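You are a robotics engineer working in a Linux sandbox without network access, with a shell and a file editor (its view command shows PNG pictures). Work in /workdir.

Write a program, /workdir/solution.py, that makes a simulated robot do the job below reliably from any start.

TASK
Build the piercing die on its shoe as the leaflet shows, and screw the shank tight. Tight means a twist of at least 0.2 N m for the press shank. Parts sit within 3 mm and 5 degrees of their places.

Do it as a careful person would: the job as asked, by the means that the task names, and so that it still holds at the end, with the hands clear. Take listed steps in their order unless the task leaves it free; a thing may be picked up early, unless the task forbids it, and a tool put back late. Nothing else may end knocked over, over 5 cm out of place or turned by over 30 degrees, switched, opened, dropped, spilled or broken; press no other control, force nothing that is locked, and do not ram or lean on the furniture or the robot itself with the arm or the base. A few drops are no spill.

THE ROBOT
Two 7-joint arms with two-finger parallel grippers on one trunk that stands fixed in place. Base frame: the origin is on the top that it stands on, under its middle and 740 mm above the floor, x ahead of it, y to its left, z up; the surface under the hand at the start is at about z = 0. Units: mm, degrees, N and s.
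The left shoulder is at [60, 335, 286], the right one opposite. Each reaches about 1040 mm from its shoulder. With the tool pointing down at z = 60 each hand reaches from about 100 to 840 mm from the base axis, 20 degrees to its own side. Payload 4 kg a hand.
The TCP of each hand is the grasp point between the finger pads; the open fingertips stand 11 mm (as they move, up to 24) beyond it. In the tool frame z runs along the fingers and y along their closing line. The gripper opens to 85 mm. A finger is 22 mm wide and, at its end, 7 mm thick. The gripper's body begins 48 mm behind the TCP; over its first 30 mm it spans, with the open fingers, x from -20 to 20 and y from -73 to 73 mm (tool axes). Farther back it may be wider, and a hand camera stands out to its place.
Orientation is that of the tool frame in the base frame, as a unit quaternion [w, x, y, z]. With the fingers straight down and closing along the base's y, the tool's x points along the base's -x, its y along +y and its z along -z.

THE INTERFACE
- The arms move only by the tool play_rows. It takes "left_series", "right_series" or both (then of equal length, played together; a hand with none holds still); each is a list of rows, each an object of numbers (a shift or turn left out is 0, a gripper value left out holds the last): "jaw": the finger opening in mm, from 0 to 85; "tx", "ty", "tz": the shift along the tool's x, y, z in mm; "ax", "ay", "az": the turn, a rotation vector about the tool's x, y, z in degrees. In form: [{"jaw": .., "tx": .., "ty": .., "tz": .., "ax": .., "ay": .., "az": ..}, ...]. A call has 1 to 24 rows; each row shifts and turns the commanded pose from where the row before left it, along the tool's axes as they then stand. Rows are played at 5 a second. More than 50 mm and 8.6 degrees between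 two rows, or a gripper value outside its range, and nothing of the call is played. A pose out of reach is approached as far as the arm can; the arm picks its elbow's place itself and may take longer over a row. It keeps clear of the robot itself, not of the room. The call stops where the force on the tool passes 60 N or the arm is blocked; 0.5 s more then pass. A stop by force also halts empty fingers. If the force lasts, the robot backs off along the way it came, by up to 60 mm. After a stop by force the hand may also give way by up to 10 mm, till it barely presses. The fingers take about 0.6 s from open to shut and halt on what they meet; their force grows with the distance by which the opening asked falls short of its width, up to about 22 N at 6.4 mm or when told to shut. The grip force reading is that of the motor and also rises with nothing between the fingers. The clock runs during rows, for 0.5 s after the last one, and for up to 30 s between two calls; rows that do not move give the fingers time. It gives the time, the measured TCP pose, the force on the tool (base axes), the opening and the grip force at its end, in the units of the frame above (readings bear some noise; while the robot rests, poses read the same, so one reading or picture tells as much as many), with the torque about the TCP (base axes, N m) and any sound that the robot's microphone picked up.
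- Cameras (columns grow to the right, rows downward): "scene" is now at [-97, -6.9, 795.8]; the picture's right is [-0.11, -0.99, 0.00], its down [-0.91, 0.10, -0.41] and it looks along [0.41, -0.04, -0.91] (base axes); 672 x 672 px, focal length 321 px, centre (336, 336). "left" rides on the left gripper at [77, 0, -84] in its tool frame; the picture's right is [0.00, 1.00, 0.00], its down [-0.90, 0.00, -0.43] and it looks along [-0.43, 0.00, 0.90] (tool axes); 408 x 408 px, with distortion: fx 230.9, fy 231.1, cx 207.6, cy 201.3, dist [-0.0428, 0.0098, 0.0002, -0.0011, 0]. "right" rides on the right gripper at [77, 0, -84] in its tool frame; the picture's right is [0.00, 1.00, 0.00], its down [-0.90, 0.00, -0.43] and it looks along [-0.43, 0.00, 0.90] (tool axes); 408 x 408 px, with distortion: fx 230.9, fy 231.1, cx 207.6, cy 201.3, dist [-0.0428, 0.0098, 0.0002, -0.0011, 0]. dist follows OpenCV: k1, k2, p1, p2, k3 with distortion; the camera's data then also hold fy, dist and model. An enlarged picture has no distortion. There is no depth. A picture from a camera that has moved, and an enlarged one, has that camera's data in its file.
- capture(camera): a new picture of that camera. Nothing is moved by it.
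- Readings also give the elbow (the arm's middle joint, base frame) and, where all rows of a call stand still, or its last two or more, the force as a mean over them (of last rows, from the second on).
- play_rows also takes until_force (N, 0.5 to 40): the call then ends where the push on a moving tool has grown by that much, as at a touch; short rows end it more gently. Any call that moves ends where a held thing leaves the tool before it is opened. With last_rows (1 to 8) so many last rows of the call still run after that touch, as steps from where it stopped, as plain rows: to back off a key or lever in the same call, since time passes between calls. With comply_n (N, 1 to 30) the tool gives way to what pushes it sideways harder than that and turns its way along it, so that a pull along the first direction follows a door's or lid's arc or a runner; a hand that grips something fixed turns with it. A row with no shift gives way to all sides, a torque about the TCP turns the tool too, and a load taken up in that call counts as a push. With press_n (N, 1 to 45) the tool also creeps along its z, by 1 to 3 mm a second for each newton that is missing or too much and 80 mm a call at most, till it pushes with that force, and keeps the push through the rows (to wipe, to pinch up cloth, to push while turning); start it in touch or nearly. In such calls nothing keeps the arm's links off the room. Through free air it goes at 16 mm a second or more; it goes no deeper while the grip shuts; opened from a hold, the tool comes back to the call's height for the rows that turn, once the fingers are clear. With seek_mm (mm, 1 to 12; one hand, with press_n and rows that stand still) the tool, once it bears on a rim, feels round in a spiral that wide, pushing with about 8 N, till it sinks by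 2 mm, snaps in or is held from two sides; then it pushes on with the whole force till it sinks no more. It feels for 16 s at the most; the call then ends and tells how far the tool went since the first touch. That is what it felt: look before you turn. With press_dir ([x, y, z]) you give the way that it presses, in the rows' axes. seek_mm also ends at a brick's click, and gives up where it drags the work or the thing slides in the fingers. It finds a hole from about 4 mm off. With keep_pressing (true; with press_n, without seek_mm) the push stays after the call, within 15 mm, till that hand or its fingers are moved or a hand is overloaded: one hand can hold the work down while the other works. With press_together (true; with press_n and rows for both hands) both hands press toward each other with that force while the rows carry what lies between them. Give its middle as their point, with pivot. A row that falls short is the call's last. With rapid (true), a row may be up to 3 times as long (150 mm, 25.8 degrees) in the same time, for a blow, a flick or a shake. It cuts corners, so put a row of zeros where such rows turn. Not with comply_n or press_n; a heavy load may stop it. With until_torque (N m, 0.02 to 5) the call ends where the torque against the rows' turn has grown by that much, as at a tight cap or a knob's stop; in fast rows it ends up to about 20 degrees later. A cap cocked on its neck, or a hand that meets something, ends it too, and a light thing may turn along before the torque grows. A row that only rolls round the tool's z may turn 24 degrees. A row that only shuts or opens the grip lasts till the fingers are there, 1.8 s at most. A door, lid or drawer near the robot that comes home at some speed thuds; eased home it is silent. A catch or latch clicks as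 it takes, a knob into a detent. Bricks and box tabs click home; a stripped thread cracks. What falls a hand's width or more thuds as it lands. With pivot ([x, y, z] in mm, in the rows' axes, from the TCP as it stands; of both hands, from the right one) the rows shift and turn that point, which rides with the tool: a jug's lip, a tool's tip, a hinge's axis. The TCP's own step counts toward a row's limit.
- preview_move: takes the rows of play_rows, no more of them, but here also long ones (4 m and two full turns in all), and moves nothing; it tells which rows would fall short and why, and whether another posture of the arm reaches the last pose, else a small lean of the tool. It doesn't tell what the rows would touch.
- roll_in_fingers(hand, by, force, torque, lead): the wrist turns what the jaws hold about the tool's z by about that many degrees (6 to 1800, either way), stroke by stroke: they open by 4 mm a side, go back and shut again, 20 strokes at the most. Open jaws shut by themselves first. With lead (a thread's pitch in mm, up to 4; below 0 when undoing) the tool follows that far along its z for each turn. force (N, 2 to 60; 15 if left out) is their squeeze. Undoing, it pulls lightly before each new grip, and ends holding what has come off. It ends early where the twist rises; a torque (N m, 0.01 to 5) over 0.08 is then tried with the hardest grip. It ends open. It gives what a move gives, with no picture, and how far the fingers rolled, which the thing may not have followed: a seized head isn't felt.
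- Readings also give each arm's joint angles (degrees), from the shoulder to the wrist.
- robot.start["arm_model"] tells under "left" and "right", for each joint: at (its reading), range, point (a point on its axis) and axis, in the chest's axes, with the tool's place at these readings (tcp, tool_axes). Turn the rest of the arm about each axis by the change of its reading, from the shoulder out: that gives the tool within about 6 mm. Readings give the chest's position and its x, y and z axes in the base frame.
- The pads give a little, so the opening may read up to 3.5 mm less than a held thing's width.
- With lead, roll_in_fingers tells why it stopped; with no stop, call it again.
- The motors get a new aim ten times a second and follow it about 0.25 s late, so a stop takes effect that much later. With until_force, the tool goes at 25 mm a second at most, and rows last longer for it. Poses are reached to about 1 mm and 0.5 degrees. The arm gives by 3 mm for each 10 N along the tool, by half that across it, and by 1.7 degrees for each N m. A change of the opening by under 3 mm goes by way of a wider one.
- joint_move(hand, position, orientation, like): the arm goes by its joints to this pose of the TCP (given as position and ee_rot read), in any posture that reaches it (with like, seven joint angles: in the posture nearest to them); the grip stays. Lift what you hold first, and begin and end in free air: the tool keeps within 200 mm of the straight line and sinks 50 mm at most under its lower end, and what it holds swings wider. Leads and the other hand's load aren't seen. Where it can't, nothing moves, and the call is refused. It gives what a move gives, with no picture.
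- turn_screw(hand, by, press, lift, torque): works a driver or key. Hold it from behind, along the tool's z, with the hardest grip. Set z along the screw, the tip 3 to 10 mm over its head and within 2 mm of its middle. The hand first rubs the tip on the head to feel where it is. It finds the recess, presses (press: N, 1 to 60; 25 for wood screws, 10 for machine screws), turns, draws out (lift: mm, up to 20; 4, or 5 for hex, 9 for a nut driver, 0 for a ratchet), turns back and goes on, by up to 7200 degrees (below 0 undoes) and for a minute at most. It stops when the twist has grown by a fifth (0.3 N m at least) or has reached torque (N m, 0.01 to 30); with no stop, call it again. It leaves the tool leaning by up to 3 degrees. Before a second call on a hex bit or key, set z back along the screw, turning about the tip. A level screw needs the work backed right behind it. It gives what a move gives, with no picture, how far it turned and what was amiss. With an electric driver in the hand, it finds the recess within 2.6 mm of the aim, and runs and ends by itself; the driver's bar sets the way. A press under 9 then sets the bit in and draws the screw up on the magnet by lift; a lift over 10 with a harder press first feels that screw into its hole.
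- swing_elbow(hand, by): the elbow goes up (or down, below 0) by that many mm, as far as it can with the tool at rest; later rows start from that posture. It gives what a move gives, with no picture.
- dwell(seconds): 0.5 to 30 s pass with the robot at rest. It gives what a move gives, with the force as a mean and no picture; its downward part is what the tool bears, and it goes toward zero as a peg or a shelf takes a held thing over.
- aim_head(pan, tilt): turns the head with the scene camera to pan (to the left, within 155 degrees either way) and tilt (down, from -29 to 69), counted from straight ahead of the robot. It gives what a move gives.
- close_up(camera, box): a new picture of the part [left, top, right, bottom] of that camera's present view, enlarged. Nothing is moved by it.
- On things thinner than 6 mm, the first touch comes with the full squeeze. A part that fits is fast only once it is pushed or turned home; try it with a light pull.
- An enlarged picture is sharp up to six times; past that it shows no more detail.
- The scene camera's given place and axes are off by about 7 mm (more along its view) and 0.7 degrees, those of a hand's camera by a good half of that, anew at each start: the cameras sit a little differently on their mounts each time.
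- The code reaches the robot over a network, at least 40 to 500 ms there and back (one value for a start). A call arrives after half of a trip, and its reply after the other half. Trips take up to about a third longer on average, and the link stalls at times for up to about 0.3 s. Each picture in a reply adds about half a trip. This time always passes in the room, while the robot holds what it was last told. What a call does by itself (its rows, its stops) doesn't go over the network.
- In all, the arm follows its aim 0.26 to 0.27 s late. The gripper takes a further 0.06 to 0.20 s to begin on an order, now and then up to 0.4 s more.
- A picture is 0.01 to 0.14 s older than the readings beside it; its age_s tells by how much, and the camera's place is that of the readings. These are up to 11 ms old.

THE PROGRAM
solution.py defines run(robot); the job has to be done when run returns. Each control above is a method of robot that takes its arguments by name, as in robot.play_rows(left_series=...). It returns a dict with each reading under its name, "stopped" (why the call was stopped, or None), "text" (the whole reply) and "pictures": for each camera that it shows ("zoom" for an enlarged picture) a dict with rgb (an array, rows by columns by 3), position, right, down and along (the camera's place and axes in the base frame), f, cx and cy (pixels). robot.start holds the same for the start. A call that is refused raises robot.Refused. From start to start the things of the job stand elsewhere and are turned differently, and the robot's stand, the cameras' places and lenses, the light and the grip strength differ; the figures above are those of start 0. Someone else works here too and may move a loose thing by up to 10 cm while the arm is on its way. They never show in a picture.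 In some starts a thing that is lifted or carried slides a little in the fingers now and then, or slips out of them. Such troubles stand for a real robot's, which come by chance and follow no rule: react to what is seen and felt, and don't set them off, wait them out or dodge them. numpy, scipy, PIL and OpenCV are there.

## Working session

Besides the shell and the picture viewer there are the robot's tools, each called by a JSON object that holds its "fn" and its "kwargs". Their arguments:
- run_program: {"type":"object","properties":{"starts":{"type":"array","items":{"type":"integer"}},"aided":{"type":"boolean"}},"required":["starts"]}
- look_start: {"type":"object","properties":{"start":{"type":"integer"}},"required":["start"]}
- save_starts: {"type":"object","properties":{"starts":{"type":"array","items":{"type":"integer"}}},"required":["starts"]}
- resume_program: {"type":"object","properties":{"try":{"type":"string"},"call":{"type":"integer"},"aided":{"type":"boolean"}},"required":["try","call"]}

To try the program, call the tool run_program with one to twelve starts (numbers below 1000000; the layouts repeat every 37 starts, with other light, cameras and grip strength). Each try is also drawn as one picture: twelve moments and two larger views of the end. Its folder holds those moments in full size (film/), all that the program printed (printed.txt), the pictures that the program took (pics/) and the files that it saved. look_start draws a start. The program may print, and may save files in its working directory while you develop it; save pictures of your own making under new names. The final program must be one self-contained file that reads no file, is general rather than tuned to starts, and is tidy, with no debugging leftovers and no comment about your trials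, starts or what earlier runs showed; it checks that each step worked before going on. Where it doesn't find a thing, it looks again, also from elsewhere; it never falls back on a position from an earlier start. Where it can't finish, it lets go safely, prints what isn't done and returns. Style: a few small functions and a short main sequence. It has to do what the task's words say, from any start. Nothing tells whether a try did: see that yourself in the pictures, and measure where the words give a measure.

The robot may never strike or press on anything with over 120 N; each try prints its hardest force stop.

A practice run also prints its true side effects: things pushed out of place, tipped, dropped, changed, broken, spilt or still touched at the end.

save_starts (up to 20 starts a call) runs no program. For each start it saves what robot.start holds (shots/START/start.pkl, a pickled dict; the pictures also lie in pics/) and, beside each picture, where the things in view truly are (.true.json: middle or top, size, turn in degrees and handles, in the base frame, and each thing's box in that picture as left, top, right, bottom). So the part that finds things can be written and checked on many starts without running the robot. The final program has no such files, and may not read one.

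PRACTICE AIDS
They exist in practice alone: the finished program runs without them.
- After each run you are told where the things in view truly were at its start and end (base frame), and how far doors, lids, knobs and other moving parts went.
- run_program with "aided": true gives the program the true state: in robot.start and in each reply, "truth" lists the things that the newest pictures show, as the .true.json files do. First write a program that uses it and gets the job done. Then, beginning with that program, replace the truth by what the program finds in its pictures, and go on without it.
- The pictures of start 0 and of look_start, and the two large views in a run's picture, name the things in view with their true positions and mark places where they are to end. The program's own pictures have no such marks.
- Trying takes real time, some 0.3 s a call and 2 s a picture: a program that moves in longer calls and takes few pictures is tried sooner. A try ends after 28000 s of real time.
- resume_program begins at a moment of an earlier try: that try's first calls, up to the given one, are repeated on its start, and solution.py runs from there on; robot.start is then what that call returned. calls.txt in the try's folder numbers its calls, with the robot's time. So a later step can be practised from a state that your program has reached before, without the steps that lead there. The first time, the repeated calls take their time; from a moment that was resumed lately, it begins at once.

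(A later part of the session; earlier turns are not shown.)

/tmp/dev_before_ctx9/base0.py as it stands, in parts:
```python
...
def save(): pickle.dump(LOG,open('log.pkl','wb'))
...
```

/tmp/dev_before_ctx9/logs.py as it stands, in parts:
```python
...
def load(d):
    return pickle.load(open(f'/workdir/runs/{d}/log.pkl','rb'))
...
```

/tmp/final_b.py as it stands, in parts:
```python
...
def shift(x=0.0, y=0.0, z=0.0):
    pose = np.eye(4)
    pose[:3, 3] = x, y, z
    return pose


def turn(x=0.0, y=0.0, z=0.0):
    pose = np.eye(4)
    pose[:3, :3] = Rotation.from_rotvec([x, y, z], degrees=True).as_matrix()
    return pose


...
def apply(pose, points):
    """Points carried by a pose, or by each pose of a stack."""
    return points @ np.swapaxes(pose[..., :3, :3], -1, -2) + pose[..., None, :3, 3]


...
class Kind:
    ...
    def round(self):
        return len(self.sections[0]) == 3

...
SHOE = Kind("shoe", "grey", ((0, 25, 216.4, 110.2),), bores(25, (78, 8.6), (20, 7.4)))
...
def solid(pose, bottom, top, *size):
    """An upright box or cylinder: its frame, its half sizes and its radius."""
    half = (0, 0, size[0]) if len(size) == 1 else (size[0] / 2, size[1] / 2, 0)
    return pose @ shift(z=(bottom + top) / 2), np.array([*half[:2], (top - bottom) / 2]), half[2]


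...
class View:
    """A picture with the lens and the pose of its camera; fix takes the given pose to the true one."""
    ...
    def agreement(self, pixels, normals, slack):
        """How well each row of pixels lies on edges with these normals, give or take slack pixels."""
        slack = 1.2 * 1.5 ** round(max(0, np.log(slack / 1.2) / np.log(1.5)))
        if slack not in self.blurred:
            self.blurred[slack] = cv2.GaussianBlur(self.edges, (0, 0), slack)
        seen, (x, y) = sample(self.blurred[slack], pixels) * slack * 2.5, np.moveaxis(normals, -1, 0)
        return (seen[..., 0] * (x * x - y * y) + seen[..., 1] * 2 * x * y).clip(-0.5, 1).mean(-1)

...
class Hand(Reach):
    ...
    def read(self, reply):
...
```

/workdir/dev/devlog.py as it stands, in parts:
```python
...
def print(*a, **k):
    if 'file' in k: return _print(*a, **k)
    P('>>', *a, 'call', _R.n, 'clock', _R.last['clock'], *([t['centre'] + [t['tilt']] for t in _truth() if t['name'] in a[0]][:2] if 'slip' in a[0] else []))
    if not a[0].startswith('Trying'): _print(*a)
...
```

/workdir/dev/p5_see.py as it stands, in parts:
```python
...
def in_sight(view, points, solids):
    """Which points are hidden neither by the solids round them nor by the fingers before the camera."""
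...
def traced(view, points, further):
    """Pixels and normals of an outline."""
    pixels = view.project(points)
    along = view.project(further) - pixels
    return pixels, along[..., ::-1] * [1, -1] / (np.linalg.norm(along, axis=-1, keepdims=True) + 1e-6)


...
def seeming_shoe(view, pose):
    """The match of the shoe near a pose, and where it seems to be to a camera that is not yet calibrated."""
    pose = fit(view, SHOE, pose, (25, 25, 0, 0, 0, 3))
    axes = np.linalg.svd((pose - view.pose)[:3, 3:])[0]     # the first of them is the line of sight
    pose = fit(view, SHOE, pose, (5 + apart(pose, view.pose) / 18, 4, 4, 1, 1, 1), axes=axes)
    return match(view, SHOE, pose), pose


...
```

```bash
cd /workdir; ls runs/032_start254/pics | grep png | head -150 | tr '\n' ' '; echo; grep -n -v close_up runs/032_start254/calls.txt | cut -c1-150 | tail -40; cat /tmp/f7.py
```

```text
000_left.png 000_right.png 000_scene.png 006_scene.png 007_zoom.png 008_zoom.png 009_zoom.png 010_zoom.png 011_zoom.png 012_zoom.png 016_zoom.png 017_zoom.png 018_zoom.png 021_zoom.png 022_zoom.png 023_zoom.png 025_zoom.png 026_zoom.png 027_zoom.png 030_zoom.png 031_zoom.png 032_zoom.png 038_zoom.png 039_zoom.png 040_zoom.png 043_zoom.png 044_zoom.png 045_zoom.png 047_zoom.png 048_zoom.png 049_zoom.png 052_zoom.png 053_zoom.png 054_zoom.png 057_scene.png 058_zoom.png 059_zoom.png 060_zoom.png 061_zoom.png 062_zoom.png 063_zoom.png 067_zoom.png 068_zoom.png 072_zoom.png 079_zoom.png 084_zoom.png 087_zoom.png 097_zoom.png 104_zoom.png 105_zoom.png 109_zoom.png 116_zoom.png 120_zoom.png 124_zoom.png 133_zoom.png 141_zoom.png 142_zoom.png 145_zoom.png 152_zoom.png 156_zoom.png 161_scene.png 162_zoom.png 163_zoom.png 164_zoom.png 165_zoom.png 166_zoom.png 167_zoom.png 168_scene.png 169_zoom.png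 170_zoom.png 171_zoom.png 172_zoom.png 173_zoom.png 174_zoom.png 175_scene.png 176_zoom.png 177_zoom.png 178_zoom.png 179_zoom.png 180_zoom.png 181_zoom.png 182_scene.png 183_zoom.png 184_zoom.png 185_zoom.png 186_zoom.png 187_zoom.png 188_zoom.png 189_scene.png 190_zoom.png 191_zoom.png 192_zoom.png 193_zoom.png 194_zoom.png 195_zoom.png 196_scene.png 197_zoom.png 198_zoom.png 199_zoom.png 200_zoom.png 201_zoom.png 202_zoom.png 203_scene.png 204_zoom.png 205_zoom.png 206_zoom.png 207_zoom.png 208_zoom.png 209_zoom.png 210_scene.png 211_zoom.png 212_zoom.png 213_zoom.png 214_zoom.png 215_zoom.png 216_zoom.png 217_scene.png 218_zoom.png 219_zoom.png 220_zoom.png 221_zoom.png 222_zoom.png 223_zoom.png 224_scene.png 225_zoom.png 226_zoom.png 227_zoom.png 228_zoom.png 229_zoom.png 230_zoom.png 231_scene.png 232_zoom.png 233_zoom.png 234_zoom.png 235_zoom.png 236_zoom.png 237_zoom.png 238_scene.png 239_zoom.png 240_zoom.png 241_zoom.png 242_zoom.png 243_zoom.png 244_zoom.png 245_scene.png 246_zoom.png 247_zoom.png 248_zoom.png 249_zoom.png 250_zoom.png 
108:108 165.4 s play_rows
109:109 166.6 s play_rows
110:110 168.3 s play_rows
111:111 169.7 s play_rows
113:113 171.2 s play_rows
114:114 173.9 s joint_move
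115:115 176.4 s joint_move
116:116 177.5 s play_rows
117:117 180.3 s joint_move
118:118 183.1 s joint_move
121:121 185.2 s play_rows
122:122 186.5 s play_rows
124:124 187.9 s play_rows
125:125 189.2 s play_rows
126:126 190.2 s play_rows
127:127 191.1 s play_rows
128:128 192.1 s play_rows
130:130 193.8 s play_rows
131:131 195.1 s play_rows
132:132 197.1 s play_rows
134:134 200.7 s joint_move
135:135 202.1 s play_rows
136:136 208.7 s joint_move
137:137 208.9 s capture
144:144 221.6 s capture
151:151 233.8 s capture
158:158 245.2 s capture
165:165 256.9 s capture
172:172 268.1 s capture
179:179 279.4 s capture
186:186 296.1 s capture
193:193 312.8 s capture
200:200 330.4 s capture
207:207 347.1 s capture
214:214 363.9 s capture
221:221 381.2 s capture
228:228 399.5 s capture
235:235 416.7 s capture
242:242 435.7 s capture
249:249 449.6 s capture
src=open('/tmp/f2.py').read(); exec(src[:src.index("exec(src[src.index(\"if sys")])
go=lambda h,j,out,what: setattr(h,'joints',j*1)
LAY=list(range(27))+[28,32,33,34,35,36]
ROB=[solid(shift(),0,90,50)]+[solid(shift(60,s*335),0,300,46) for s in(1,-1)]
def case(seed):
    rng=np.random.default_rng(seed)
    while True:
        n=rng.choice(LAY); sc=scene_of(n); i=rng.choice([1,2,4,5,6,7,9,10,12]); kind,x,z,d=STEPS[i]
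        for k,x2,z2,_ in STEPS[:i]:
            if sc.loose(k): p=sc.loose(k)[0]; p.pose=sc.shoe@shift(x2,0,z2); p.seated=True
        if not sc.loose(kind): continue
        part=sc.loose(kind)[0]; seat=sc.shoe@shift(x,0,z); u=max(0,rng.uniform(-.4,1)); c=(part.pose[:3,3]*(1-u)+u*seat[:3,3])*[1,1,0]; B=balls_of(kind,np.eye(4))
        S=sc.solids(but=part)+ROB+sc.room()[-1:]; R=shift(-kind.height/2)@kind.on_its_side
        pts=np.array([(r*np.cos(a),r*np.sin(a),z,0) for b,t,r in kind.sections for z in np.linspace(b,t,2+int((t-b)/6)) for a in np.arange(12)*np.pi/6])
        gap=lambda m: clearance((m@R)[None],pts,S)[0]
        m=shift(*c)@shift(*rng.normal(size=2)*45)@turn(z=rng.uniform(0,360))
        if gap(m)<0: continue
        hit=False
        for _ in range(int(rng.exponential(70))):
            if gap(m@shift(y=1))>0: m=m@shift(y=1); continue
            T=[m@shift(y=.5)@turn(z=a) for a in(100/kind.height,-100/kind.height)]; T=max(T,key=gap)
            if gap(T)<0: break
            m=T
        part.pose=m@R
        if distance(part.pose[:3,3][None]-[0,0,100],[sc.bench])[0]>-10: continue
        e=gap(m); near=min([t for t in sc.things if t is not part],key=lambda t:clearance(part.pose[None],pts,solids_of(t))[0]); near=near.kind.name if clearance(part.pose[None],pts,solids_of(near))[0]<e+1 else 'robot'
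        return n,sc,kind,seat,part,near,e
if __name__=='__main__' and sys.argv[1]!='lib':
  bad=0; t00=time.time(); N=0
  for seed in (range(int(sys.argv[1]),10**6) if sys.argv[1]!='s' else map(int,sys.argv[2:])):
    n,sc,kind,seat,part,near,e=case(seed); N+=1
    at=part.pose.copy(); t0=time.time(); o,b=solve(sc,[H(1,sc),H(-1,sc)],kind,seat,[part]); bad+=not b
    if not b or sys.argv[1]=='s' or time.time()-t0>30: print(seed,'L%d'%n,kind.name,at[:2,3].round(),round(heading(at)),near,'gap %.0f'%e,o,'%.0fs'%(time.time()-t0),flush=True)
    if sys.argv[1]!='s' and time.time()-t00>float(sys.argv[2]): break
  print('bad',bad,'of',N)
```

```bash
cd /workdir; cat dev/p3_hand.py dev/p5_see.py
```

```text
# ---------------------------------------------------------------- moving

class Hand(Reach):
    """One arm with its gripper and its camera."""

    def __init__(self, robot, name, scene):
        super().__init__(1 if name == "left" else -1, scene)
        self.robot, self.name = robot, name
        self.signs = np.array([-1, 1, 1, 1, 1, 1, 1] if name == "left" else [1, 1, -1, 1, -1, 1, -1])
        self.part = self.grip = None        # what it holds, and that part's pose in the tool frame
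        self.shaky = False                  # whether the part may have turned in the fingers
        self.dice = np.random.default_rng(0)
        self.read(robot.start)
        self.camera = Camera(robot, name)
        self.mount = inv(self.pose) @ self.camera.lens.given

    def read(self, reply):
        w, x, y, z = reply[f"{self.name}_ee_rot"]
        self.pose = shift(*reply[f"{self.name}_position"])
        self.pose[:3, :3] = Rotation.from_quat([x, y, z, w]).as_matrix()
        self.joints = self.signs * reply[f"{self.name}_joint angles"]
        self.opening = reply[f"{self.name}_opening"]
        if self.part and self.opening < width_of(self.part.kind, self.grip) - 7:
            lost, self.part = self.part, None
            lost.pose = self.pose @ self.grip
            self.scene.forget(lost)
            self.jaws(lost.kind.width)
            raise Trouble(f"the {lost.kind.name} slipped out of the fingers")
        return reply

    def play(self, rows, **options):
        return self.read(self.robot.play_rows(**{f"{self.name}_series": rows}, **options))

    def look(self, kind, pose, margin):
        """An enlarged picture of the hand camera that takes in a thing, with a margin round it."""
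        fingers = finger_solids(self.pose, self.opening)
        return self.camera.close_up(self.pose @ self.mount, corners(kind, pose, margin), fingers)

    def jaws(self, opening):
        self.play([{"jaw": float(np.clip(opening, 0, 85))}])

    def glide(self, goal, step=40, gain=1.0, **options):
        """Go straight to a pose; tell whether the hand got there without a stop."""
        move = inv(self.pose) @ goal
        way, twist = gain * move[:3, 3], gain * rotvec(move)
        count = int(max(np.linalg.norm(way) / step, np.linalg.norm(twist) / 6)) + 1
        steps = [[*way @ turn(*twist * i / count)[:3, :3], *twist] for i in range(count)]
        rows = [{key: float(value / count) for key, value in zip(("tx", "ty", "tz", "ax", "ay", "az"), each)}
                for each in steps]
        return not any(self.play(rows[i:i + 24], **options)["stopped"] for i in range(0, count, 24))

    def go(self, goal, step=40, **options):
        for _ in range(2):
            if not self.glide(goal, step, **options):
                break
            if apart(self.pose, goal) > 3:
                self.play([{}] * 3)         # far out, the arm takes longer to follow
            if apart(self.pose, goal) < 8:
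                return
        self.let_downs.append(goal)
        raise Trouble(f"the {self.name} hand was held up on its way")

    def lift(self, by, step=20, **options):
        return self.glide(shift(z=by) @ self.pose, step, **options)

    def settle(self, goal):
        """Take out what is left of the way to a pose close by."""
        for _ in range(3):
            if apart(self.pose, goal) < 0.35 and np.linalg.norm(rotvec(inv(self.pose) @ goal)) < 0.3:
                return
            self.glide(goal, gain=0.7)

    def rise(self, height):
        """Go straight up till the fingertips and what they hold are at least that high."""
        balls = self.balls()
        lowest = (apply(self.pose, balls[:, :3])[:, 2] - balls[:, 3]).min()
        if lowest < height - 3:
            self.lift(height - lowest, 40)

    def balls(self):
        balls = gripper_balls(self.opening)
        return np.vstack([balls, balls_of(self.part.kind, self.grip)]) if self.part else balls

    def gaps(self, path, solids):
        """How far arm, gripper and load keep from the solids at each posture of a path."""
        tools, links = forward(self.shoulder, path)
        return np.minimum(clearance(tools, self.balls(), solids + BASES), distance(links, solids).min(1) - LINK)

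    def route(self, goal, solids, detour):
        """Postures that lead to the goal with room to spare, if there are any. Ever wider detours
        are drawn at random, on which the arm turns ever more folded."""
        line = np.linspace(self.joints, goal, 4)
        folded = np.array([[end[0], *PARKED[1:6], end[6]] for end in line[::3]])
        for spread in np.linspace(detour, 7, 500) ** 2:
            stops = line.copy()
            stops[1:3] += (folded - line[1:3]) * np.clip(self.dice.uniform(-0.3, 1) * spread / 20, 0, 1)
            stops[1:3] += spread * (self.dice.normal(size=7) + self.dice.normal(size=(2, 7)) / 2) / 2
            stops[1:3] = stops[1:3].clip(-LIMITS, LIMITS)
            path = np.vstack([np.linspace(a, b, 16)[:-1] for a, b in zip(stops, stops[1:])] + [goal])
            gaps = self.gaps(path, solids + LOW_AIR)
            walked = np.r_[0, np.abs(np.diff(path, axis=0))[:, :6].max(1).cumsum()]
            need = np.minimum(gaps[0] - 4 + walked / 2, gaps[-1] - 4 + (walked[-1] - walked) / 2).clip(max=30)
            if (gaps >= need).all():
                return [stop for a, b in zip(stops, stops[1:]) for stop in self.split(a, b)] if spread \
                    else self.split(self.joints, goal)
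        return []

    def split(self, start, end):
        """A move of the joints, cut into pieces over which the tool goes nearly straight."""
        spots = forward(self.shoulder, np.linspace(start, end, 9))[0][:, :3, 3]
        bulge = np.linalg.norm(spots - np.linspace(spots[0], spots[-1], 9), axis=1).max()
        if bulge < 110 and spots[:, 2].min() > spots[[0, -1], 2].min() - 25:
            return [end]
        return self.split(start, (start + end) / 2) + self.split((start + end) / 2, end)

    def travel(self, joints, pose=None, solids=None):
        """Go by the joints to a posture, and there to the exact pose if one is given."""
        solids = solids or self.room() + self.scene.solids(but=self.part)
        pose = forward(self.shoulder, joints[None])[0][0] if pose is None else pose
        for detour in (0, 0, 1.5, 2, 2.5, 3, 3.5, 4):
            stops = self.route(joints, solids, detour)
            if not stops:
                break
            poses = [*forward(self.shoulder, np.array(stops))[0][:-1], pose]
            with suppress(self.robot.Refused):
                if all(self.swing(stop, at) for stop, at in zip(stops, poses)):
                    return
        self.let_downs.append(pose)
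        raise Trouble(f"the {self.name} arm finds no free way")

    def swing(self, joints, pose):
        x, y, z, w = Rotation.from_matrix(pose[:3, :3]).as_quat()
        reply = self.read(self.robot.joint_move(
            hand=self.name, position=pose[:3, 3].tolist(), orientation=[float(w), float(x), float(y), float(z)],
            like=(self.signs * joints).tolist()))
        if reply["stopped"]:
            raise Trouble(f"the {self.name} arm was stopped: {reply['stopped']}")
        return np.abs(self.joints - joints).max() < 30

    def park(self, solids=None):
        if np.abs(self.joints - PARKED).max() > 15:
            self.travel(PARKED, solids=solids)


# ---------------------------------------------------------------- fitting shapes to pictures

SEEN = 0.6                  # the match from which a thing counts as found


@cache
def lines_of(kind):
    """Points and tangents along a shape's edges; a round shape is taken as seen from its +x."""
    def line(a, b, count):
        along = np.subtract(b, a)
        return np.c_[np.linspace(a, b, count), np.tile(along / np.linalg.norm(along), (count, 1))]

    lines = []
    for x, z, radius in kind.rings:
        angles = np.linspace(0, 2 * np.pi, 32 if kind.round else 16, endpoint=False)
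        cos, sin = np.cos(angles), np.sin(angles)
        lines.append(np.c_[x + radius * cos, radius * sin, z + 0 * cos, -sin, cos, 0 * cos])
    for bottom, top, *size in kind.sections:
        for side in (1, -1):
            if kind.round:
                y = side * size[0]
                lines.append(line((0, y, bottom + 1.5), (0, y, top - 1.5), min(16, int((top - bottom - 2) / 2.5))))
            else:
                x, y = np.array(size) / 2 - 0.5
                for z, count in ((top, 16), (bottom, 16 if kind in BLUNT else 4)):
                    lines.append(line((9 - x, side * y, z), (x - 9, side * y, z), count))
                    lines.append(line((side * x, 9 - y, z), (side * x, y - 9, z), count * 3 // 4))
    return np.vstack(lines)


@cache
def spots_of(kind):
    """Points on a shape that show its colour."""
    bottom, top, *size = kind.sections[-1]
    if kind.round:
        angles = np.arange(10) * np.pi / 5
        return np.c_[0.7 * size[0] * np.cos(angles), 0.7 * size[0] * np.sin(angles), top - np.arange(10) % 2 * 3 - 1]
    return np.array([(x * (size[0] / 2 - 6), y * (size[1] / 2 - 7), top)
                     for x in np.linspace(-1, 1, 7) for y in (1, -1)])


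def facing(kind, poses, eye):
    """The poses, with a round shape turned about its own axis so that its +x faces the eye."""
    if not kind.round:
        return poses
    toward = ((eye - poses[:, :3, 3])[:, None] @ poses[:, :3, :3])[:, 0]
    turned = poses.copy()
    turned[:, :3, :3] = poses[:, :3, :3] @ Rotation.from_euler("z", np.arctan2(toward[:, 1], toward[:, 0])).as_matrix()
    return turned


def in_sight(view, points, solids):
    """Which points are hidden neither by the solids round them nor by the fingers before the camera."""
    rays = view.pose[:3, 3] - points
    lengths = np.linalg.norm(rays, axis=1)[:, None]
    seen = view.shows(view.project(points))
    near_thing, near_camera = np.r_[1.5, 3:100:3, 100:300:8], (lengths - np.arange(30, 160, 3)).clip(1.5)
    for steps, screens in ((near_thing, solids), (near_camera, view.blinds)):
        seen &= distance(points[:, None] + rays[:, None] * (steps / lengths)[..., None], screens, 0).min(1) > -0.5
    return seen


def outline(view, kind, pose, others=()):
    """Points on the edges that a view shows of a thing, and points a little further along these edges."""
    pose, lines = facing(kind, pose[None], view.pose[:3, 3])[0], lines_of(kind)
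    points, further = apply(pose, lines[:, :3]), apply(pose, lines[:, :3] + lines[:, 3:] / 5)
    own = solids_of(Thing(kind, pose))
    seen = in_sight(view, points, own + list(others))
    if kind in BLUNT:
        outermost = distance(points + (points - view.pose[:3, 3]) / 60, own) > -1
        seen &= outermost | (np.arange(len(points)) < 16 * len(kind.rings))
    return points[seen], further[seen]


def traced(view, points, further):
    """Pixels and normals of an outline."""
    pixels = view.project(points)
    along = view.project(further) - pixels
    return pixels, along[..., ::-1] * [1, -1] / (np.linalg.norm(along, axis=-1, keepdims=True) + 1e-6)


def tint(view, kind, poses, colour=None):
    """How much of a kind's colour, or of another, the view shows where it would be at each of the poses."""
    return view.shade(colour or kind.colour, apply(poses, spots_of(kind))).mean(1)


def contrast(view, kind, poses, gap, others=None):
    """How well a round part stands out at each of the poses, from a gap inside its sides to a gap outside.
    As it may lie against something, one side will do where the bench shows beyond both its ends."""
    poses = facing(kind, poses, view.pose[:3, 3])
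    sides = [(radius, z) for bottom, top, radius in kind.sections if top - bottom > 4
             for z in np.linspace(bottom + 2, top - 2, 5)]
    inner, outer = (apply(poses, np.array([(0, side * (radius + step), z) for radius, z in sides for side in (1, -1)]))
                    for step in (-gap, gap))
    steps = np.maximum(view.shade("wood", outer) - view.shade("wood", inner),
                       view.shade(kind.colour, inner) - view.shade(kind.colour, outer))
    steps, past = steps.reshape(len(poses), -1, 2).clip(0), gap + kind.width / 4
    ends = view.shade("wood", apply(poses, np.array([(0, 0, -past), (0, 0, kind.height + past)]))).min(1)
    seen = np.ones(len(sides)) if others is None else in_sight(view, outer[0], list(others)).reshape(-1, 2).all(1)
    return np.maximum(steps.min(2) @ seen / max(3, seen.sum()), 0.95 * ends * steps.mean(1).max(1) ** 2)


def match(view, kind, pose, others=()):
    """How well a view bears out that a thing is at a pose, from 0 to about 1; None if it cannot tell."""
    (points, further), scale = outline(view, kind, pose, others), view.scale(pose[:3, 3])
    if len(points) < 28 or scale < 0.6:
        return None
    shape = view.agreement(*traced(view, points, further), 0.45 * scale)
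    if not upright(pose):
        return max(shape, 0.62 * (shape + contrast(view, kind, pose[None], 1 + 1.5 / scale, others)[0]))
    spots = apply(pose, spots_of(kind))
    spots = spots[in_sight(view, spots, list(others))]
    return shape * min(1, 0.5 + view.shade(kind.colour, spots).mean()) if len(spots) else shape


def fit(view, kind, pose, spread, others=(), axes=np.eye(3)):
    """The pose near by at which a shape fits a view best. Spread tells how far it may be shifted
    along, and turned about, each of the axes. Random trials get close; least squares do the rest."""
    spread, dice = np.array(spread, float), np.random.default_rng(0)
    frame = shift(*(pose @ shift(z=kind.height * 0.8))[:3, 3])
    frame[:3, :3] = axes
    change, scale = np.zeros(6), view.scale(frame[:3, 3])

    def moved(six):
        return frame @ nudge(six) @ inv(frame)

    for share, reach in ((1, 0), (0.35, 0), (0.1, 0), (0, 3.5), (0, 2.5), (0, 2)):
        points, further = outline(view, kind, moved(change) @ pose, others)
        if len(points) < 12:
            break
        pixels, normals = traced(view, points, further)
        slopes = np.stack([view.project(apply(moved(step), points)) - pixels for step in np.eye(6) / 10], -1) * 10
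        if share:
            trials = dice.uniform(-share, share, (1500, 6)) * spread
            shifts = np.einsum("pak,tk->tpa", slopes, trials)
            scores = view.agreement(pixels + shifts, normals, shifts.std() / 7 + 0.3 * scale)
            change += trials[np.argmax(scores - 0.03 * (((change + trials) / (spread + 1e-6)) ** 2).sum(1))]
        else:
            offsets, trust = view.offsets(pixels, normals, reach)
            across = np.einsum("pak,pa->pk", slopes, normals) * spread
            weights = trust / (1 + (2.5 * offsets / reach) ** 2) * 20 / len(points) / (0.3 + 0.15 * scale) ** 2
            change += spread * np.linalg.solve(across.T * weights @ across + 9 * np.eye(6),
                                               across.T * weights @ offsets - 9 * change / (spread + 1e-6))
    return moved(change) @ pose


def centred(view, kind, pose, others):
    """The pose, moved only sideways, at which a part that lies on its side stands out best."""
    dice = np.random.default_rng(0)
    for reach in (6, 3, 1.5):
        middle = shift(*(pose @ shift(z=kind.height / 2))[:3, 3]) @ turn(z=heading(pose))
        changes = dice.uniform(-reach, reach, (150, 2)) * (1, 100 / kind.height)
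        trials = np.array([pose] + [middle @ shift(y=y) @ turn(z=angle) @ inv(middle) @ pose for y, angle in changes])
        pose = trials[np.argmax(contrast(view, kind, trials, 0.8 + reach / 4, others))]
    return pose


def refit(view, kind, pose, reach, others):
    """The match and the pose of a thing that rests on a level face, if it is known to about that many mm."""
    twist = 0 if kind.round and upright(pose) else min(15, 4 + reach / 2)
    poses = [fit(view, kind, pose, (reach, reach, 0, 0, 0, twist), others)]
    if not upright(pose):
        poses.append(centred(view, kind, poses[0], others))
        poses.append(fit(view, kind, poses[1], (4, 4, 0, 0, 0, 3), others))
    if not upright(pose) and kind is BUTTON:        # it looks much the same when it stands
        standing = shift(*(pose @ shift(z=kind.height / 2))[:3, 3] - [0, 0, kind.lying[0]])
        poses.append(fit(view, kind, standing, (reach + 4, reach + 4, 0, 0, 0, 0), others))
    return max(((match(view, kind, pose, others) or 0, pose) for pose in poses), key=lambda each: each[0])


def in_seat(view, kind, seat, others):
    """How well a view bears out that a part sits in a seat; the higher it seems to stand, the less."""
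    pose = fit(view, kind, seat, (1, 1, 12, 0.3, 0.3, 0.5), others)
    return (match(view, kind, pose, others) or 0) * ramp(abs(pose[2, 3] - seat[2, 3]), 4, 2)


def search(view, kind, rest, support, others):
    """The matches and poses at which a kind shows over a support, best first; rest is its pose at the origin."""
    step, top = 3 if kind.round else 6, apply(rest, spots_of(kind)).mean(0)
    grid = points_on(support, step)
    grid = grid[view.shows(view.project(grid + [0, 0, top[2]]))]
    if not len(grid):
        return []
    scale = view.scale(np.median(grid, 0))
    grid = grid[view.shade(kind.colour, grid + [0, 0, top[2]], 4 * scale) > 0.3]
    if not upright(rest):
        grid = grid[view.shade(kind.colour, grid + [0, 0, top[2]], 22 * scale) < 0.7]
    grid = grid[distance(grid + [0, 0, top[2]], others, 3) > 2]
    angles = range(0, 180, 5) if not kind.round else [0] if upright(rest) else range(0, 360, int(400 / kind.height))
    poses, scores, found = [np.zeros((0, 4, 4))], [[]], []
    for angle, first in product(angles, range(0, len(grid), 4000)):
        trials = np.tile(turn(z=angle) @ shift(-top[0], -top[1]) @ rest, (len(grid[first:first + 4000]), 1, 1))
        trials[:, :3, 3] += grid[first:first + 4000]
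        trials = trials[tint(view, kind, trials) > 0.5]
        if len(trials):
            poses.append(trials)
            shape = (rough_match(view, kind, trials, 0.45 * step * scale) if upright(rest)
                     else contrast(view, kind, trials, 3))
            scores.append(shape * (0.5 + tint(view, kind, trials) / 2))
    poses, scores = np.vstack(poses), np.concatenate(scores)
    while len(found) < 8 and len(poses) and scores.max() > 0.12:
        pose = poses[np.argmax(scores)]
        keep = np.linalg.norm(poses[:, :3, 3] - pose[:3, 3], axis=1) > 3 * step
        poses, scores = poses[keep], scores[keep]
        marks, share = (spots_of(kind), 0.5) if upright(pose) else (np.linspace((0, 0, 0), (0, 0, kind.height), 7), 1)
        if fits_in(kind, pose, others) and in_sight(view, apply(pose, marks), others).mean() >= share:
            found.append(refit(view, kind, pose, step if upright(pose) else 8, others))
    return sorted(found, key=lambda each: -each[0])


def fits_in(kind, pose, others):
    return clearance(pose[None], balls_of(kind, np.eye(4)), others)[0] > -7


def rough_match(view, kind, poses, slack):
    """A quick measure of how well a shape fits at each of many poses."""
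    poses, lines = facing(kind, poses, view.pose[:3, 3]), lines_of(kind)
    lines = lines[(lines[:, 2] > kind.height - 1) | (lines[:, 0] >= 0) & kind.round][::2]
    pixels, normals = traced(view, apply(poses, lines[:, :3]), apply(poses, lines[:, :3] + lines[:, 3:] / 5))
    return view.agreement(pixels, normals, slack)


def seeming_shoe(view, pose):
    """The match of the shoe near a pose, and where it seems to be to a camera that is not yet calibrated."""
    pose = fit(view, SHOE, pose, (25, 25, 0, 0, 0, 3))
    axes = np.linalg.svd((pose - view.pose)[:3, 3:])[0]     # the first of them is the line of sight
    pose = fit(view, SHOE, pose, (5 + apart(pose, view.pose) / 18, 4, 4, 1, 1, 1), axes=axes)
    return match(view, SHOE, pose), pose


def calibrate(shoe, views):
    """Find how the cameras really sit, and where the shoe really is, from their views of it."""
    cameras, sightings = list(views), []
    for index, camera in enumerate(cameras):
        for view in views[camera]:
            score, pose = seeming_shoe(view, shoe.pose)
            if score is None or score > 0.4:
                points, further = outline(view, SHOE, pose)
                pixels, normals = traced(view, points, further)
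                offsets, trust = view.offsets(pixels, normals, 2.5)
                sightings.append((index, view, apply(inv(pose), points), pixels + offsets[:, None] * normals,
                                  normals * trust[:, None] / view.scale(pose[:3, 3])))
    doubt = np.ravel([(7, 7, 12, 0.7, 0.7, 0.7) if camera.name == "scene" else (4, 4, 6, 0.4, 0.4, 0.4)
                      for camera in cameras])

    def placed(values):
        return shift(*values[:2]) @ shoe.pose @ turn(z=values[2])

    def misses(values):
        fixes = [nudge(six) for six in values[3:].reshape(-1, 6)]
        return np.concatenate([((view.project(apply(placed(values), points), view.given @ fixes[index]) - pixels)
                                * normals).sum(1) for index, view, points, pixels, normals in sightings]
                              + [0.3 * values[3:] / doubt])

    values = least_squares(misses, least_squares(misses, np.zeros(3 + len(doubt))).x, loss="soft_l1", f_scale=0.3).x
    shoe.pose = placed(values)
    for camera, six in zip(cameras, values[3:].reshape(-1, 6)):
        camera.fix = nudge(six)


# ---------------------------------------------------------------- keeping track of the things

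def bench_in(view):
    """The bench top as a box: the largest patch of wood that a view shows."""
    wood = cv2.erode((view.colours["wood"] > 0.5).astype(np.uint8), np.ones((3, 3)))
    count, labels, sizes, _ = cv2.connectedComponentsWithStats(wood)
    if count < 2:
        raise Trouble("the bench is not in view")
    grid = points_on(solid(shift(500), 0, 0, 1600, 1800), 10)
    patch = sample(np.float32(labels == 1 + np.argmax(sizes[1:, cv2.CC_STAT_AREA])), view.project(grid) / 2) > 0.5
    middle, size, angle = cv2.minAreaRect(grid[patch, :2].astype(np.float32))
    return solid(shift(*middle) @ turn(z=angle), -200, 0, *size)


def leaflet_in(view, shoe):
    """The pose of the leaflet, which leans on its stand at one of the shoe's long sides."""
    poses = np.array([shoe @ turn(z=angle) @ shift(y=135) @ turn(x=LEAFLET_LEAN) @ shift(y=153) for angle in (0, 180)])
    wood = view.shade("wood", apply(poses, points_on(solid(shift(), 0, 0, 340, 200), 20)))
    return fit(view, LEAFLET, poses[np.argmin(wood.mean(1))], (70, 40, 0, 0, 0, 5), axes=shoe[:3, :3])


def rests_of(scene, kind):
    """How a kind may rest, likeliest first: its pose at the origin, and the thing that bears it, if any."""
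    fallen = kind.width and kind in scene.astray
    standing, lying = [shift()], [kind.on_its_side] if fallen and kind.lying else []
    if kind is PILLAR:
        yield shift(z=PILLAR_IN_RACK), next(iter(scene.all(RACK)), None)
    if fallen or kind is not PILLAR:
        yield from ((rest, None) for rest in standing + lying)
    for thing in scene.things if fallen else ():
        if upright(thing.pose) and not thing.kind.round:
            top = shift(z=thing.pose[2, 3] + thing.kind.height)
            yield from ((top @ rest, thing) for rest in (lying if kind is PILLAR else standing + lying))


def credit(scene, kind, pose):
    """What speaks for a find beside its match: a shape that is seldom mimicked, and no let-down at that place."""
    rare = -0.1 if not kind.round else 0.07 if upright(pose) else 0.06 * (kind is PILLAR)
    let_downs = sum(thing.kind is kind and upright(thing.pose) == upright(pose) and apart(thing.pose, pose) < 15
                    for thing in scene.gone)
    return rare - min(0.15, 0.08 * let_downs)


def known_already(scene, view, kind, pose):
    """Whether a find is just a known thing again, taken to be nearer or farther than it is."""
    tops = apply(np.array([pose] + [thing.pose for thing in scene.all(kind)]), spots_of(kind)).mean(1)
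    pixels = view.project(tops)
    return (np.linalg.norm(pixels[1:] - pixels[0], axis=1) < 0.7 * kind.width * view.scale(tops[0])).any()


def discover(scene, view, kind):
    """Add to the scene the things of a kind that it lacks and that the view shows."""
    found = []
    for rest, bearer in rests_of(scene, kind):
        support = solids_of(bearer)[0] if bearer else scene.bench
        for score, pose in search(view, kind, rest, support, scene.solids(but=bearer) + TRUNK):
            found.append((score + credit(scene, kind, pose), pose, bearer))
    for score, pose, bearer in sorted(found, key=lambda each: -each[0]):
        fresh = fits_in(kind, pose, scene.solids(but=bearer)) and not known_already(scene, view, kind, pose)
        if score > SEEN and scene.lacks(kind) and fresh:
            scene.things.append(Thing(kind, pose))


def review(scene, view):
    """Bring what is known of the loose things into line with a view."""
    for thing in [thing for thing in scene.things if thing.kind in LOOSE and not thing.seated]:
        others = scene.solids(but=thing)
        if match(view, thing.kind, thing.pose, others) is not None:
            score, pose = refit(view, thing.kind, thing.pose, 12, others)
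            if score > SEEN - 0.1:
                thing.pose = pose
            elif tint(view, thing.kind, thing.pose[None], "wood")[0] > 0.3:
                scene.forget(thing)
    for kind in filter(scene.lacks, LOOSE):
        discover(scene, view, kind)
```

```bash
cd /workdir; python3 - <<'E'
from PIL import Image
import glob
fs=['016','021','025','030','043','047']
ims=[Image.open(f'runs/032_start254/pics/{f}_zoom.png').convert('RGB') for f in fs]
print([i.size for i in ims])
W=Image.new('RGB',(1800,1200))
for k,i in enumerate(ims):
    i=i.copy(); i.thumbnail((600,600)); W.paste(i,(k%3*600,k//3*600))
W.save('/tmp/m.png')
fs=['162','163','164','165','166','167']
ims=[Image.open(f'runs/032_start254/pics/{f}_zoom.png').convert('RGB') for f in fs]
W=Image.new('RGB',(1800,1200))
for k,i in enumerate(ims):
    i=i.copy(); i.thumbnail((600,600)); W.paste(i,(k%3*600,k//3*600))
W.save('/tmp/m2.png')
E
cat /tmp/f2.py
```

```text
[(408, 408), (408, 408), (408, 408), (408, 408), (408, 408), (408, 408)]
src=open('/tmp/f1.py').read(); exec(src[:src.index('def solve')]); exec(open('/workdir/dev/p3_hand.py').read())
class H(Hand):
    def __init__(s,side,sc): Reach.__init__(s,side,sc); s.name='lr'[side<0]; s.part=s.grip=None; s.opening=40; s.dice=np.random.default_rng(0)
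def go(h,j,out,what):
    t0=time.time()
    try: r=h.route(j,h.room()+h.scene.solids(but=h.part),0)
    except Trouble: r=None
    if not r: out.append('NOWAY %s %s->%s'%(what,h.joints.round(),j.round()))
    elif time.time()-t0>1.5: out.append('slow %s %.0fs'%(what,time.time()-t0))
    h.joints=j*1
def solve(sc,arms,kind,seat,parts):
    out=[]
    for _ in range(5):
        try: b=decide(arms,sorted(parts,key=lambda p:apart(p.pose,seat)),seat)
        except Trouble: return out+['FAIL'],None
        t=b.pick.tool; out.append('%s c%.0f l%.0f%s%s%s'%('lr'[b.arm.side<0],b.cost,np.degrees(np.arccos(-t[2,2].clip(-1,1)))*np.sign(t[2,0]),'s'*int(b.pick.slant),' DRAG%s'%b.way[:2].round() if b.way is not None else '' if b.goal is seat else ' STAGE',' BEHIND'*int(b.pick.joints[0]*b.arm.side<-100)))
        h=b.arm
        if h is not arms[0]: go(arms[0],PARKED,out,'park'); arms.reverse()
        h.opening=b.pick.jaw; go(h,b.pick.joints,out,'pick')
        if b.way is None:
            h.part,h.grip,h.opening=b.part,inv(t)@b.part.pose,kind.width; go(h,h.place(b.part,h.grip,b.goal).joints,out,'place'); h.part=None
        b.part.pose=b.goal
        if b.goal is seat: b.part.seated=True; return out,b
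    return out+['LOOP'],None
exec(src[src.index("if sys.argv[1]=='all'"):].replace('Reach(','H(').replace("        if b and b.arm is not arms[0]: arms.reverse()\n","").replace("b.cost>9","b.cost>15 or 'BEHIND' in o[0]"))
```

View /tmp/m.png

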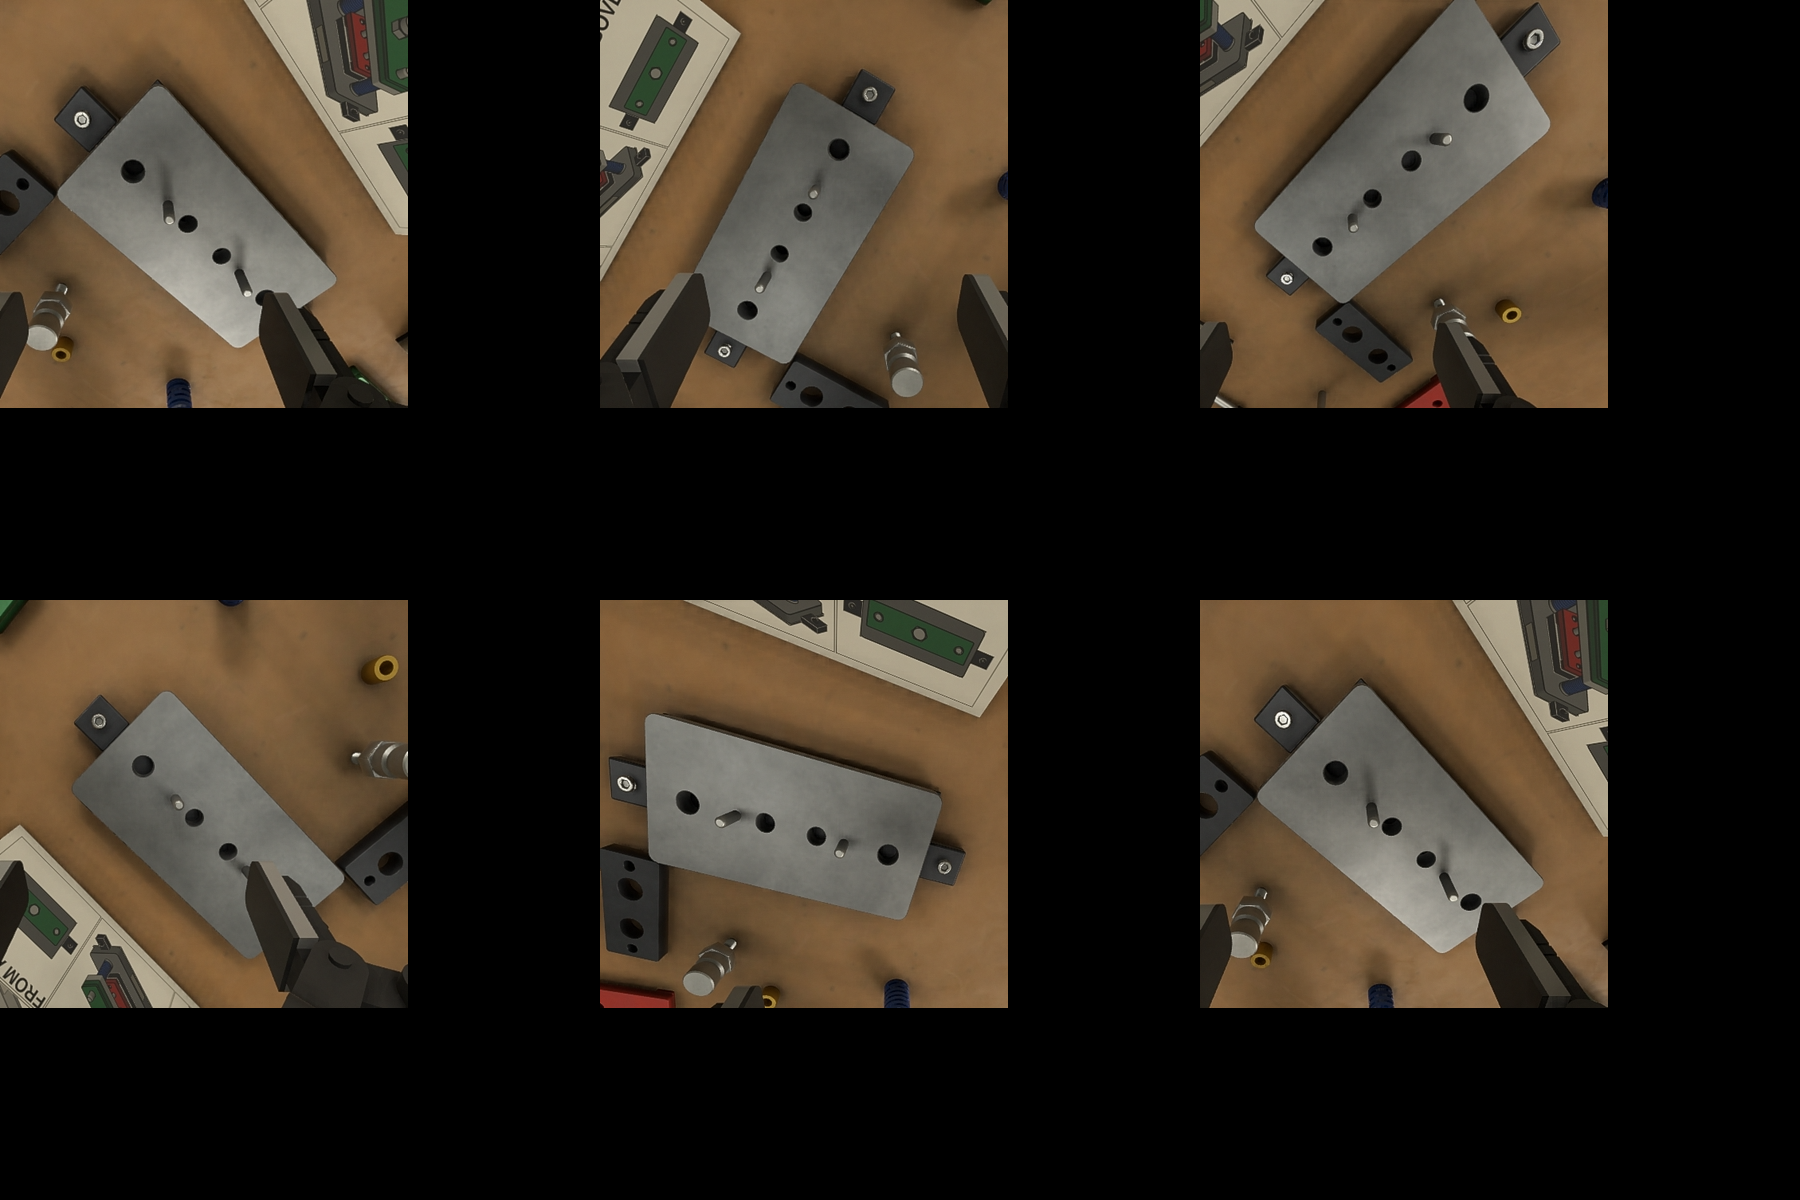

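```bash
cd /workdir; cat dev/p4_camera.py; cat runs/032_start254/pics/016_zoom.json
```

```text
# ---------------------------------------------------------------- pictures

def pose_of(picture):
    pose = shift(*picture["position"])
    pose[:3, :3] = Rotation.from_matrix(np.array([picture[k] for k in ("right", "down", "along")]).T).as_matrix()
    return pose


class View:
    """A picture with the lens and the pose of its camera; fix takes the given pose to the true one."""

    def __init__(self, picture, fix, blinds=()):
        self.rgb, self.blinds = np.asarray(picture["rgb"], np.uint8), list(blinds)
        self.given = pose_of(picture)
        self.pose = self.given @ fix
        self.focal = np.array([picture["f"], picture.get("fy", picture["f"])])
        self.centre = np.array([picture["cx"], picture["cy"]]) - 0.5
        self.bend = np.array(picture.get("dist", np.zeros(5)))
        self.blurred = {}

    def project(self, points, pose=None):
        pose = self.pose if pose is None else pose
        ahead = (points - pose[:3, 3]) @ pose[:3, :3]
        flat = ahead[..., :2] / np.maximum(ahead[..., 2:], 1)
        if self.bend.any():
            (k1, k2, p1, p2, k3), (x, y) = self.bend, np.moveaxis(flat.clip(-1.5, 1.5), -1, 0)
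            r2 = x * x + y * y
            gain = 1 + r2 * (k1 + r2 * (k2 + r2 * k3))
            flat = np.stack((x * gain + 2 * p1 * x * y + p2 * (r2 + 2 * x * x),
                             y * gain + 2 * p2 * x * y + p1 * (r2 + 2 * y * y)), -1)
        return flat * self.focal + self.centre

    def shows(self, pixels):
        return ((pixels > 3) & (pixels < np.array(self.rgb.shape[1::-1]) - 4)).all(-1)

    def scale(self, point):
        """Pixels to the millimetre at a point."""
        return self.focal[0] / max(50, (point - self.pose[:3, 3]) @ self.pose[:3, 2])

    @cached_property
    def colours(self):
        """For each colour, how well the picture fits it, from 0 to 1, at half its size."""
        red, green, blue = np.log(cv2.pyrDown(self.rgb) + np.float32(6)).transpose(2, 0, 1)
        warm, yellow = red - green, green - blue
        bench = (np.abs(warm - 0.3) < 0.17) & (np.abs(yellow - 0.42) < 0.22)
        if bench.mean() > 0.05:     # take out the colour cast, which the bench gives away
            warm, yellow = warm - np.median(warm[bench]) + 0.26, yellow - np.median(yellow[bench]) + 0.37
        ruddy = ramp(warm - yellow, 0.15, 0.4) * ramp(warm, 0.25, 0.45)
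        wood = ramp(warm + yellow, 0.3, 0.5) * ramp(yellow - warm, 0.6, 0.4)
        wood *= ramp(warm, 0.1, 0.2) * ramp(warm, 0.65, 0.5) * (1 - ruddy)
        light = green - (np.median(green[wood > 0.5]) if wood.mean() > 0.05 else np.median(green))
        plain = ramp(np.abs(warm + yellow - 0.05), 0.55, 0.35) * ramp(np.abs(warm), 0.35, 0.2)
        brass = np.maximum(ramp(yellow - warm, 0.3, 0.6) * ramp(warm, 0, 0.1), ramp(red, 5.5, 5.55))    # or its glare
        return {"wood": wood, "red": ruddy, "green": ramp(warm, -0.2, -0.4) * ramp(yellow, 0, 0.15),
                "blue": ramp(yellow, -0.25, -0.45), "brass": brass, "dark": plain * ramp(light, 0.1, -0.2),
                "grey": plain * ramp(light, -0.9, -0.6), "light": plain * ramp(light, -0.3, 0)}

    def shade(self, colour, points, blur=0):
        """How much of a colour shows at each of the points, or within so many pixels of it."""
        image = cv2.GaussianBlur(self.colours[colour], (0, 0), blur / 2) if blur else self.colours[colour]
        return sample(image, self.project(points) / 2)

    @cached_property
    def edges(self):
        """Thin lines along the picture's edges, as vectors at twice the angle of their normals."""
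        dx, dy = (cv2.Sobel(cv2.GaussianBlur(self.rgb, (0, 0), 1), cv2.CV_16S, *order) for order in ((1, 0), (0, 1)))
        doubled = np.zeros(dx.shape[:2], np.complex64)
        for channel in range(3):
            doubled += (dx[..., channel] + np.complex64(1j) * dy[..., channel]) ** 2
        strength = np.abs(doubled) ** 0.5 + 1e-3
        grain = 6 + 2 * float(np.percentile(strength[::3, ::3], 35))
        doubled *= cv2.Canny(dx, dy, 0.5 * grain, 0.8 * grain, L2gradient=True) > 0
        doubled *= ramp(strength, 0.5 * grain, 2.5 * grain) / strength ** 2
        return doubled[..., None].view(np.float32)

    def agreement(self, pixels, normals, slack):
        """How well each row of pixels lies on edges with these normals, give or take slack pixels."""
        slack = 1.2 * 1.5 ** round(max(0, np.log(slack / 1.2) / np.log(1.5)))
        if slack not in self.blurred:
            self.blurred[slack] = cv2.GaussianBlur(self.edges, (0, 0), slack)
        seen, (x, y) = sample(self.blurred[slack], pixels) * slack * 2.5, np.moveaxis(normals, -1, 0)
        return (seen[..., 0] * (x * x - y * y) + seen[..., 1] * 2 * x * y).clip(-0.5, 1).mean(-1)

    def offsets(self, pixels, normals, reach):
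        """How far along its normal the strongest edge lies from each pixel, and how far to trust that."""
        steps = np.arange(-reach - 2, reach + 2.1, 0.5)
        profiles = sample(self.rgb, pixels[:, None] + steps[:, None] * normals[:, None])
        slopes = np.linalg.norm(ndimage.gaussian_filter1d(profiles, 1.6, axis=1, order=1), axis=2)
        peaks = (slopes >= np.roll(slopes, 1, 1)) & (slopes > np.roll(slopes, -1, 1)) & (np.abs(steps) <= reach)
        best = np.argmax(peaks * slopes * np.exp(-(steps / reach) ** 2), 1).clip(1, len(steps) - 2)
        rows = np.arange(len(best))
        before, top, after = (slopes[rows, best + i] for i in (-1, 0, 1))
        fine = (before - after) / np.minimum(before - 2 * top + after, -1e-6) / 4
        return steps[best] + fine.clip(-0.5, 0.5), peaks[rows, best] * ramp(top, 0.6, 2.5)


def ramp(values, none, full):
    return np.clip((values - none) / (full - none), 0, 1).astype(np.float32)


def sample(image, pixels):
    """The values of an image between its pixels."""
    rows = np.float32(pixels).reshape(1, -1, 2)
    values = [cv2.remap(image, rows[:, i:i + 30000], None, cv2.INTER_LINEAR) for i in range(0, rows.shape[1], 30000)]
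    return np.float32(np.hstack(values) if values else []).reshape(pixels.shape[:-1] + image.shape[2:])


class Camera:
    def __init__(self, robot, name):
        self.robot, self.name, self.fix = robot, name, np.eye(4)
        self.lens = View(robot.start["pictures"][name], self.fix)

    def enlarged(self, left, top, size, blinds=()):
        box = [int(left), int(top), int(left) + int(size), int(top) + int(size)]
        return View(self.robot.close_up(camera=self.name, box=box)["pictures"]["zoom"], self.fix, blinds)

    def mosaic(self):
        """The whole picture, and its middle again, pieced together from enlarged ones."""
        whole, strips = View(self.robot.capture(camera=self.name)["pictures"][self.name], self.fix), []
        size = len(whole.rgb) // 4
        lefts = [size // 2 + column * size for column in range(3)]
        for y in (size, 2 * size):
            tiles = [self.enlarged(x, y, size) for x in lefts]
            for x, tile in zip(lefts, tiles):
                gain = whole.rgb[y:y + size, x:x + size].mean() / tile.rgb.mean()
                tile.rgb = cv2.convertScaleAbs(tile.rgb, alpha=gain)
            tiles[0].rgb = np.hstack([tile.rgb for tile in tiles])
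            strips.append(tiles[0])
        strips[0].rgb = np.vstack([strip.rgb for strip in strips])
        return whole, strips[0]

    def close_up(self, given, points, blinds=()):
        """An enlarged picture that takes in these points, when the camera's given pose is that."""
        full = len(self.lens.rgb)
        pixels = self.lens.project(points, given @ self.fix).clip(0, full)
        size = np.clip(np.ptp(pixels, axis=0).max() + 4, full / 6, full)
        left, top = ((pixels.min(0) + pixels.max(0) - size) / 2).clip(0, full - size)
        return self.enlarged(left, top, size, blinds)


def corners(kind, pose, margin):
    """Corners of a box round a thing."""
    size = np.max([(2 * s[2],) * 2 if kind.round else s[2:] for s in kind.sections], 0) / 2 + margin
    return apply(pose, np.array([(x * size[0], y * size[1], z) for x in (1, -1) for y in (1, -1)
                                 for z in (-margin / 2, kind.height + margin / 2)]))
{"position": [442.2, -24.3, 258.8], "right": [0.7061, -0.7081, 0.0014], "down": [-0.6394, -0.6368, 0.4309], "along": [-0.3042, -0.3052, -0.9024], "f": 338.8, "cx": 152.5, "cy": 231.5, "age_s": 0.084}
```

```bash
cd /workdir; cat > /tmp/tab.py <<'E'
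exec(open('/workdir/dev/final_c.txt').read())
import json
from PIL import Image
V=[]
for f in ['016','021','025','030','038','043','047','052','017','018','022','023','026','027','031','032','039','040','044','045','048','049','053','054']:
    d=json.load(open(f'/workdir/runs/032_start254/pics/{f}_zoom.json')); d['rgb']=np.array(Image.open(f'/workdir/runs/032_start254/pics/{f}_zoom.png').convert('RGB'))
    v=View(d,np.eye(4)); s,p=seeming_shoe(v,shift(390,-140)@turn(z=90))
    if s and s>.6: V.append((f,v,p))
print(len(V))
def score(P,T):
    tot=0;n=0
    for f,v,p in V:
        for a in(0,180):
            q=p@turn(z=a); A,B=apply(q,P),apply(q,P+T/5)
            ok=in_sight(v,A,[solid(p,*SHOE.sections[0])])
            if ok.sum()>5: tot+=v.agreement(*traced(v,A[ok],B[ok]),1.2)*ok.sum(); n+=ok.sum()
    return tot/n
R=[]
for z,x,y in product(range(6,24,2),range(134,146,2),(14,15,16,17,18)):
    P=np.vstack([np.linspace((x,-y+2,z),(x,y-2,z),8),np.linspace((114,y,z),(x-2,y,z),6),np.linspace((114,-y,z),(x-2,-y,z),6)]); T=np.array([(0,1,0)]*8+[(1,0,0)]*12)
    R.append((round(score(P,T),3),z,x,y))
print(sorted(R)[::-1][:8])
R=[]
a=np.arange(16)*np.pi/8
for z,x,r in product(range(10,28,1),range(120,130,2),(5,6,7)):
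    P=np.c_[x+r*np.cos(a),r*np.sin(a),z+0*a]; T=np.c_[-np.sin(a),np.cos(a),0*a]
    R.append((round(score(P,T),3),z,x,r))
print(sorted(R)[::-1][:8])
E
export OMP_NUM_THREADS=1; time python3 /tmp/tab.py
```

```text
24
[(np.float64(0.674), 12, 142, 16), (np.float64(0.638), 14, 142, 15), (np.float64(0.62), 12, 142, 15), (np.float64(0.615), 14, 142, 16), (np.float64(0.611), 16, 140, 15), (np.float64(0.576), 10, 142, 16), (np.float64(0.559), 14, 140, 15), (np.float64(0.539), 18, 140, 15)]
[(np.float64(0.702), 18, 128, 5), (np.float64(0.679), 19, 128, 5), (np.float64(0.661), 17, 128, 5), (np.float64(0.635), 21, 126, 5), (np.float64(0.627), 20, 126, 5), (np.float64(0.597), 20, 128, 5), (np.float64(0.586), 16, 128, 5), (np.float64(0.573), 22, 126, 5)]
real	0m13.374s
user	0m12.350s
sys	0m0.399s
```

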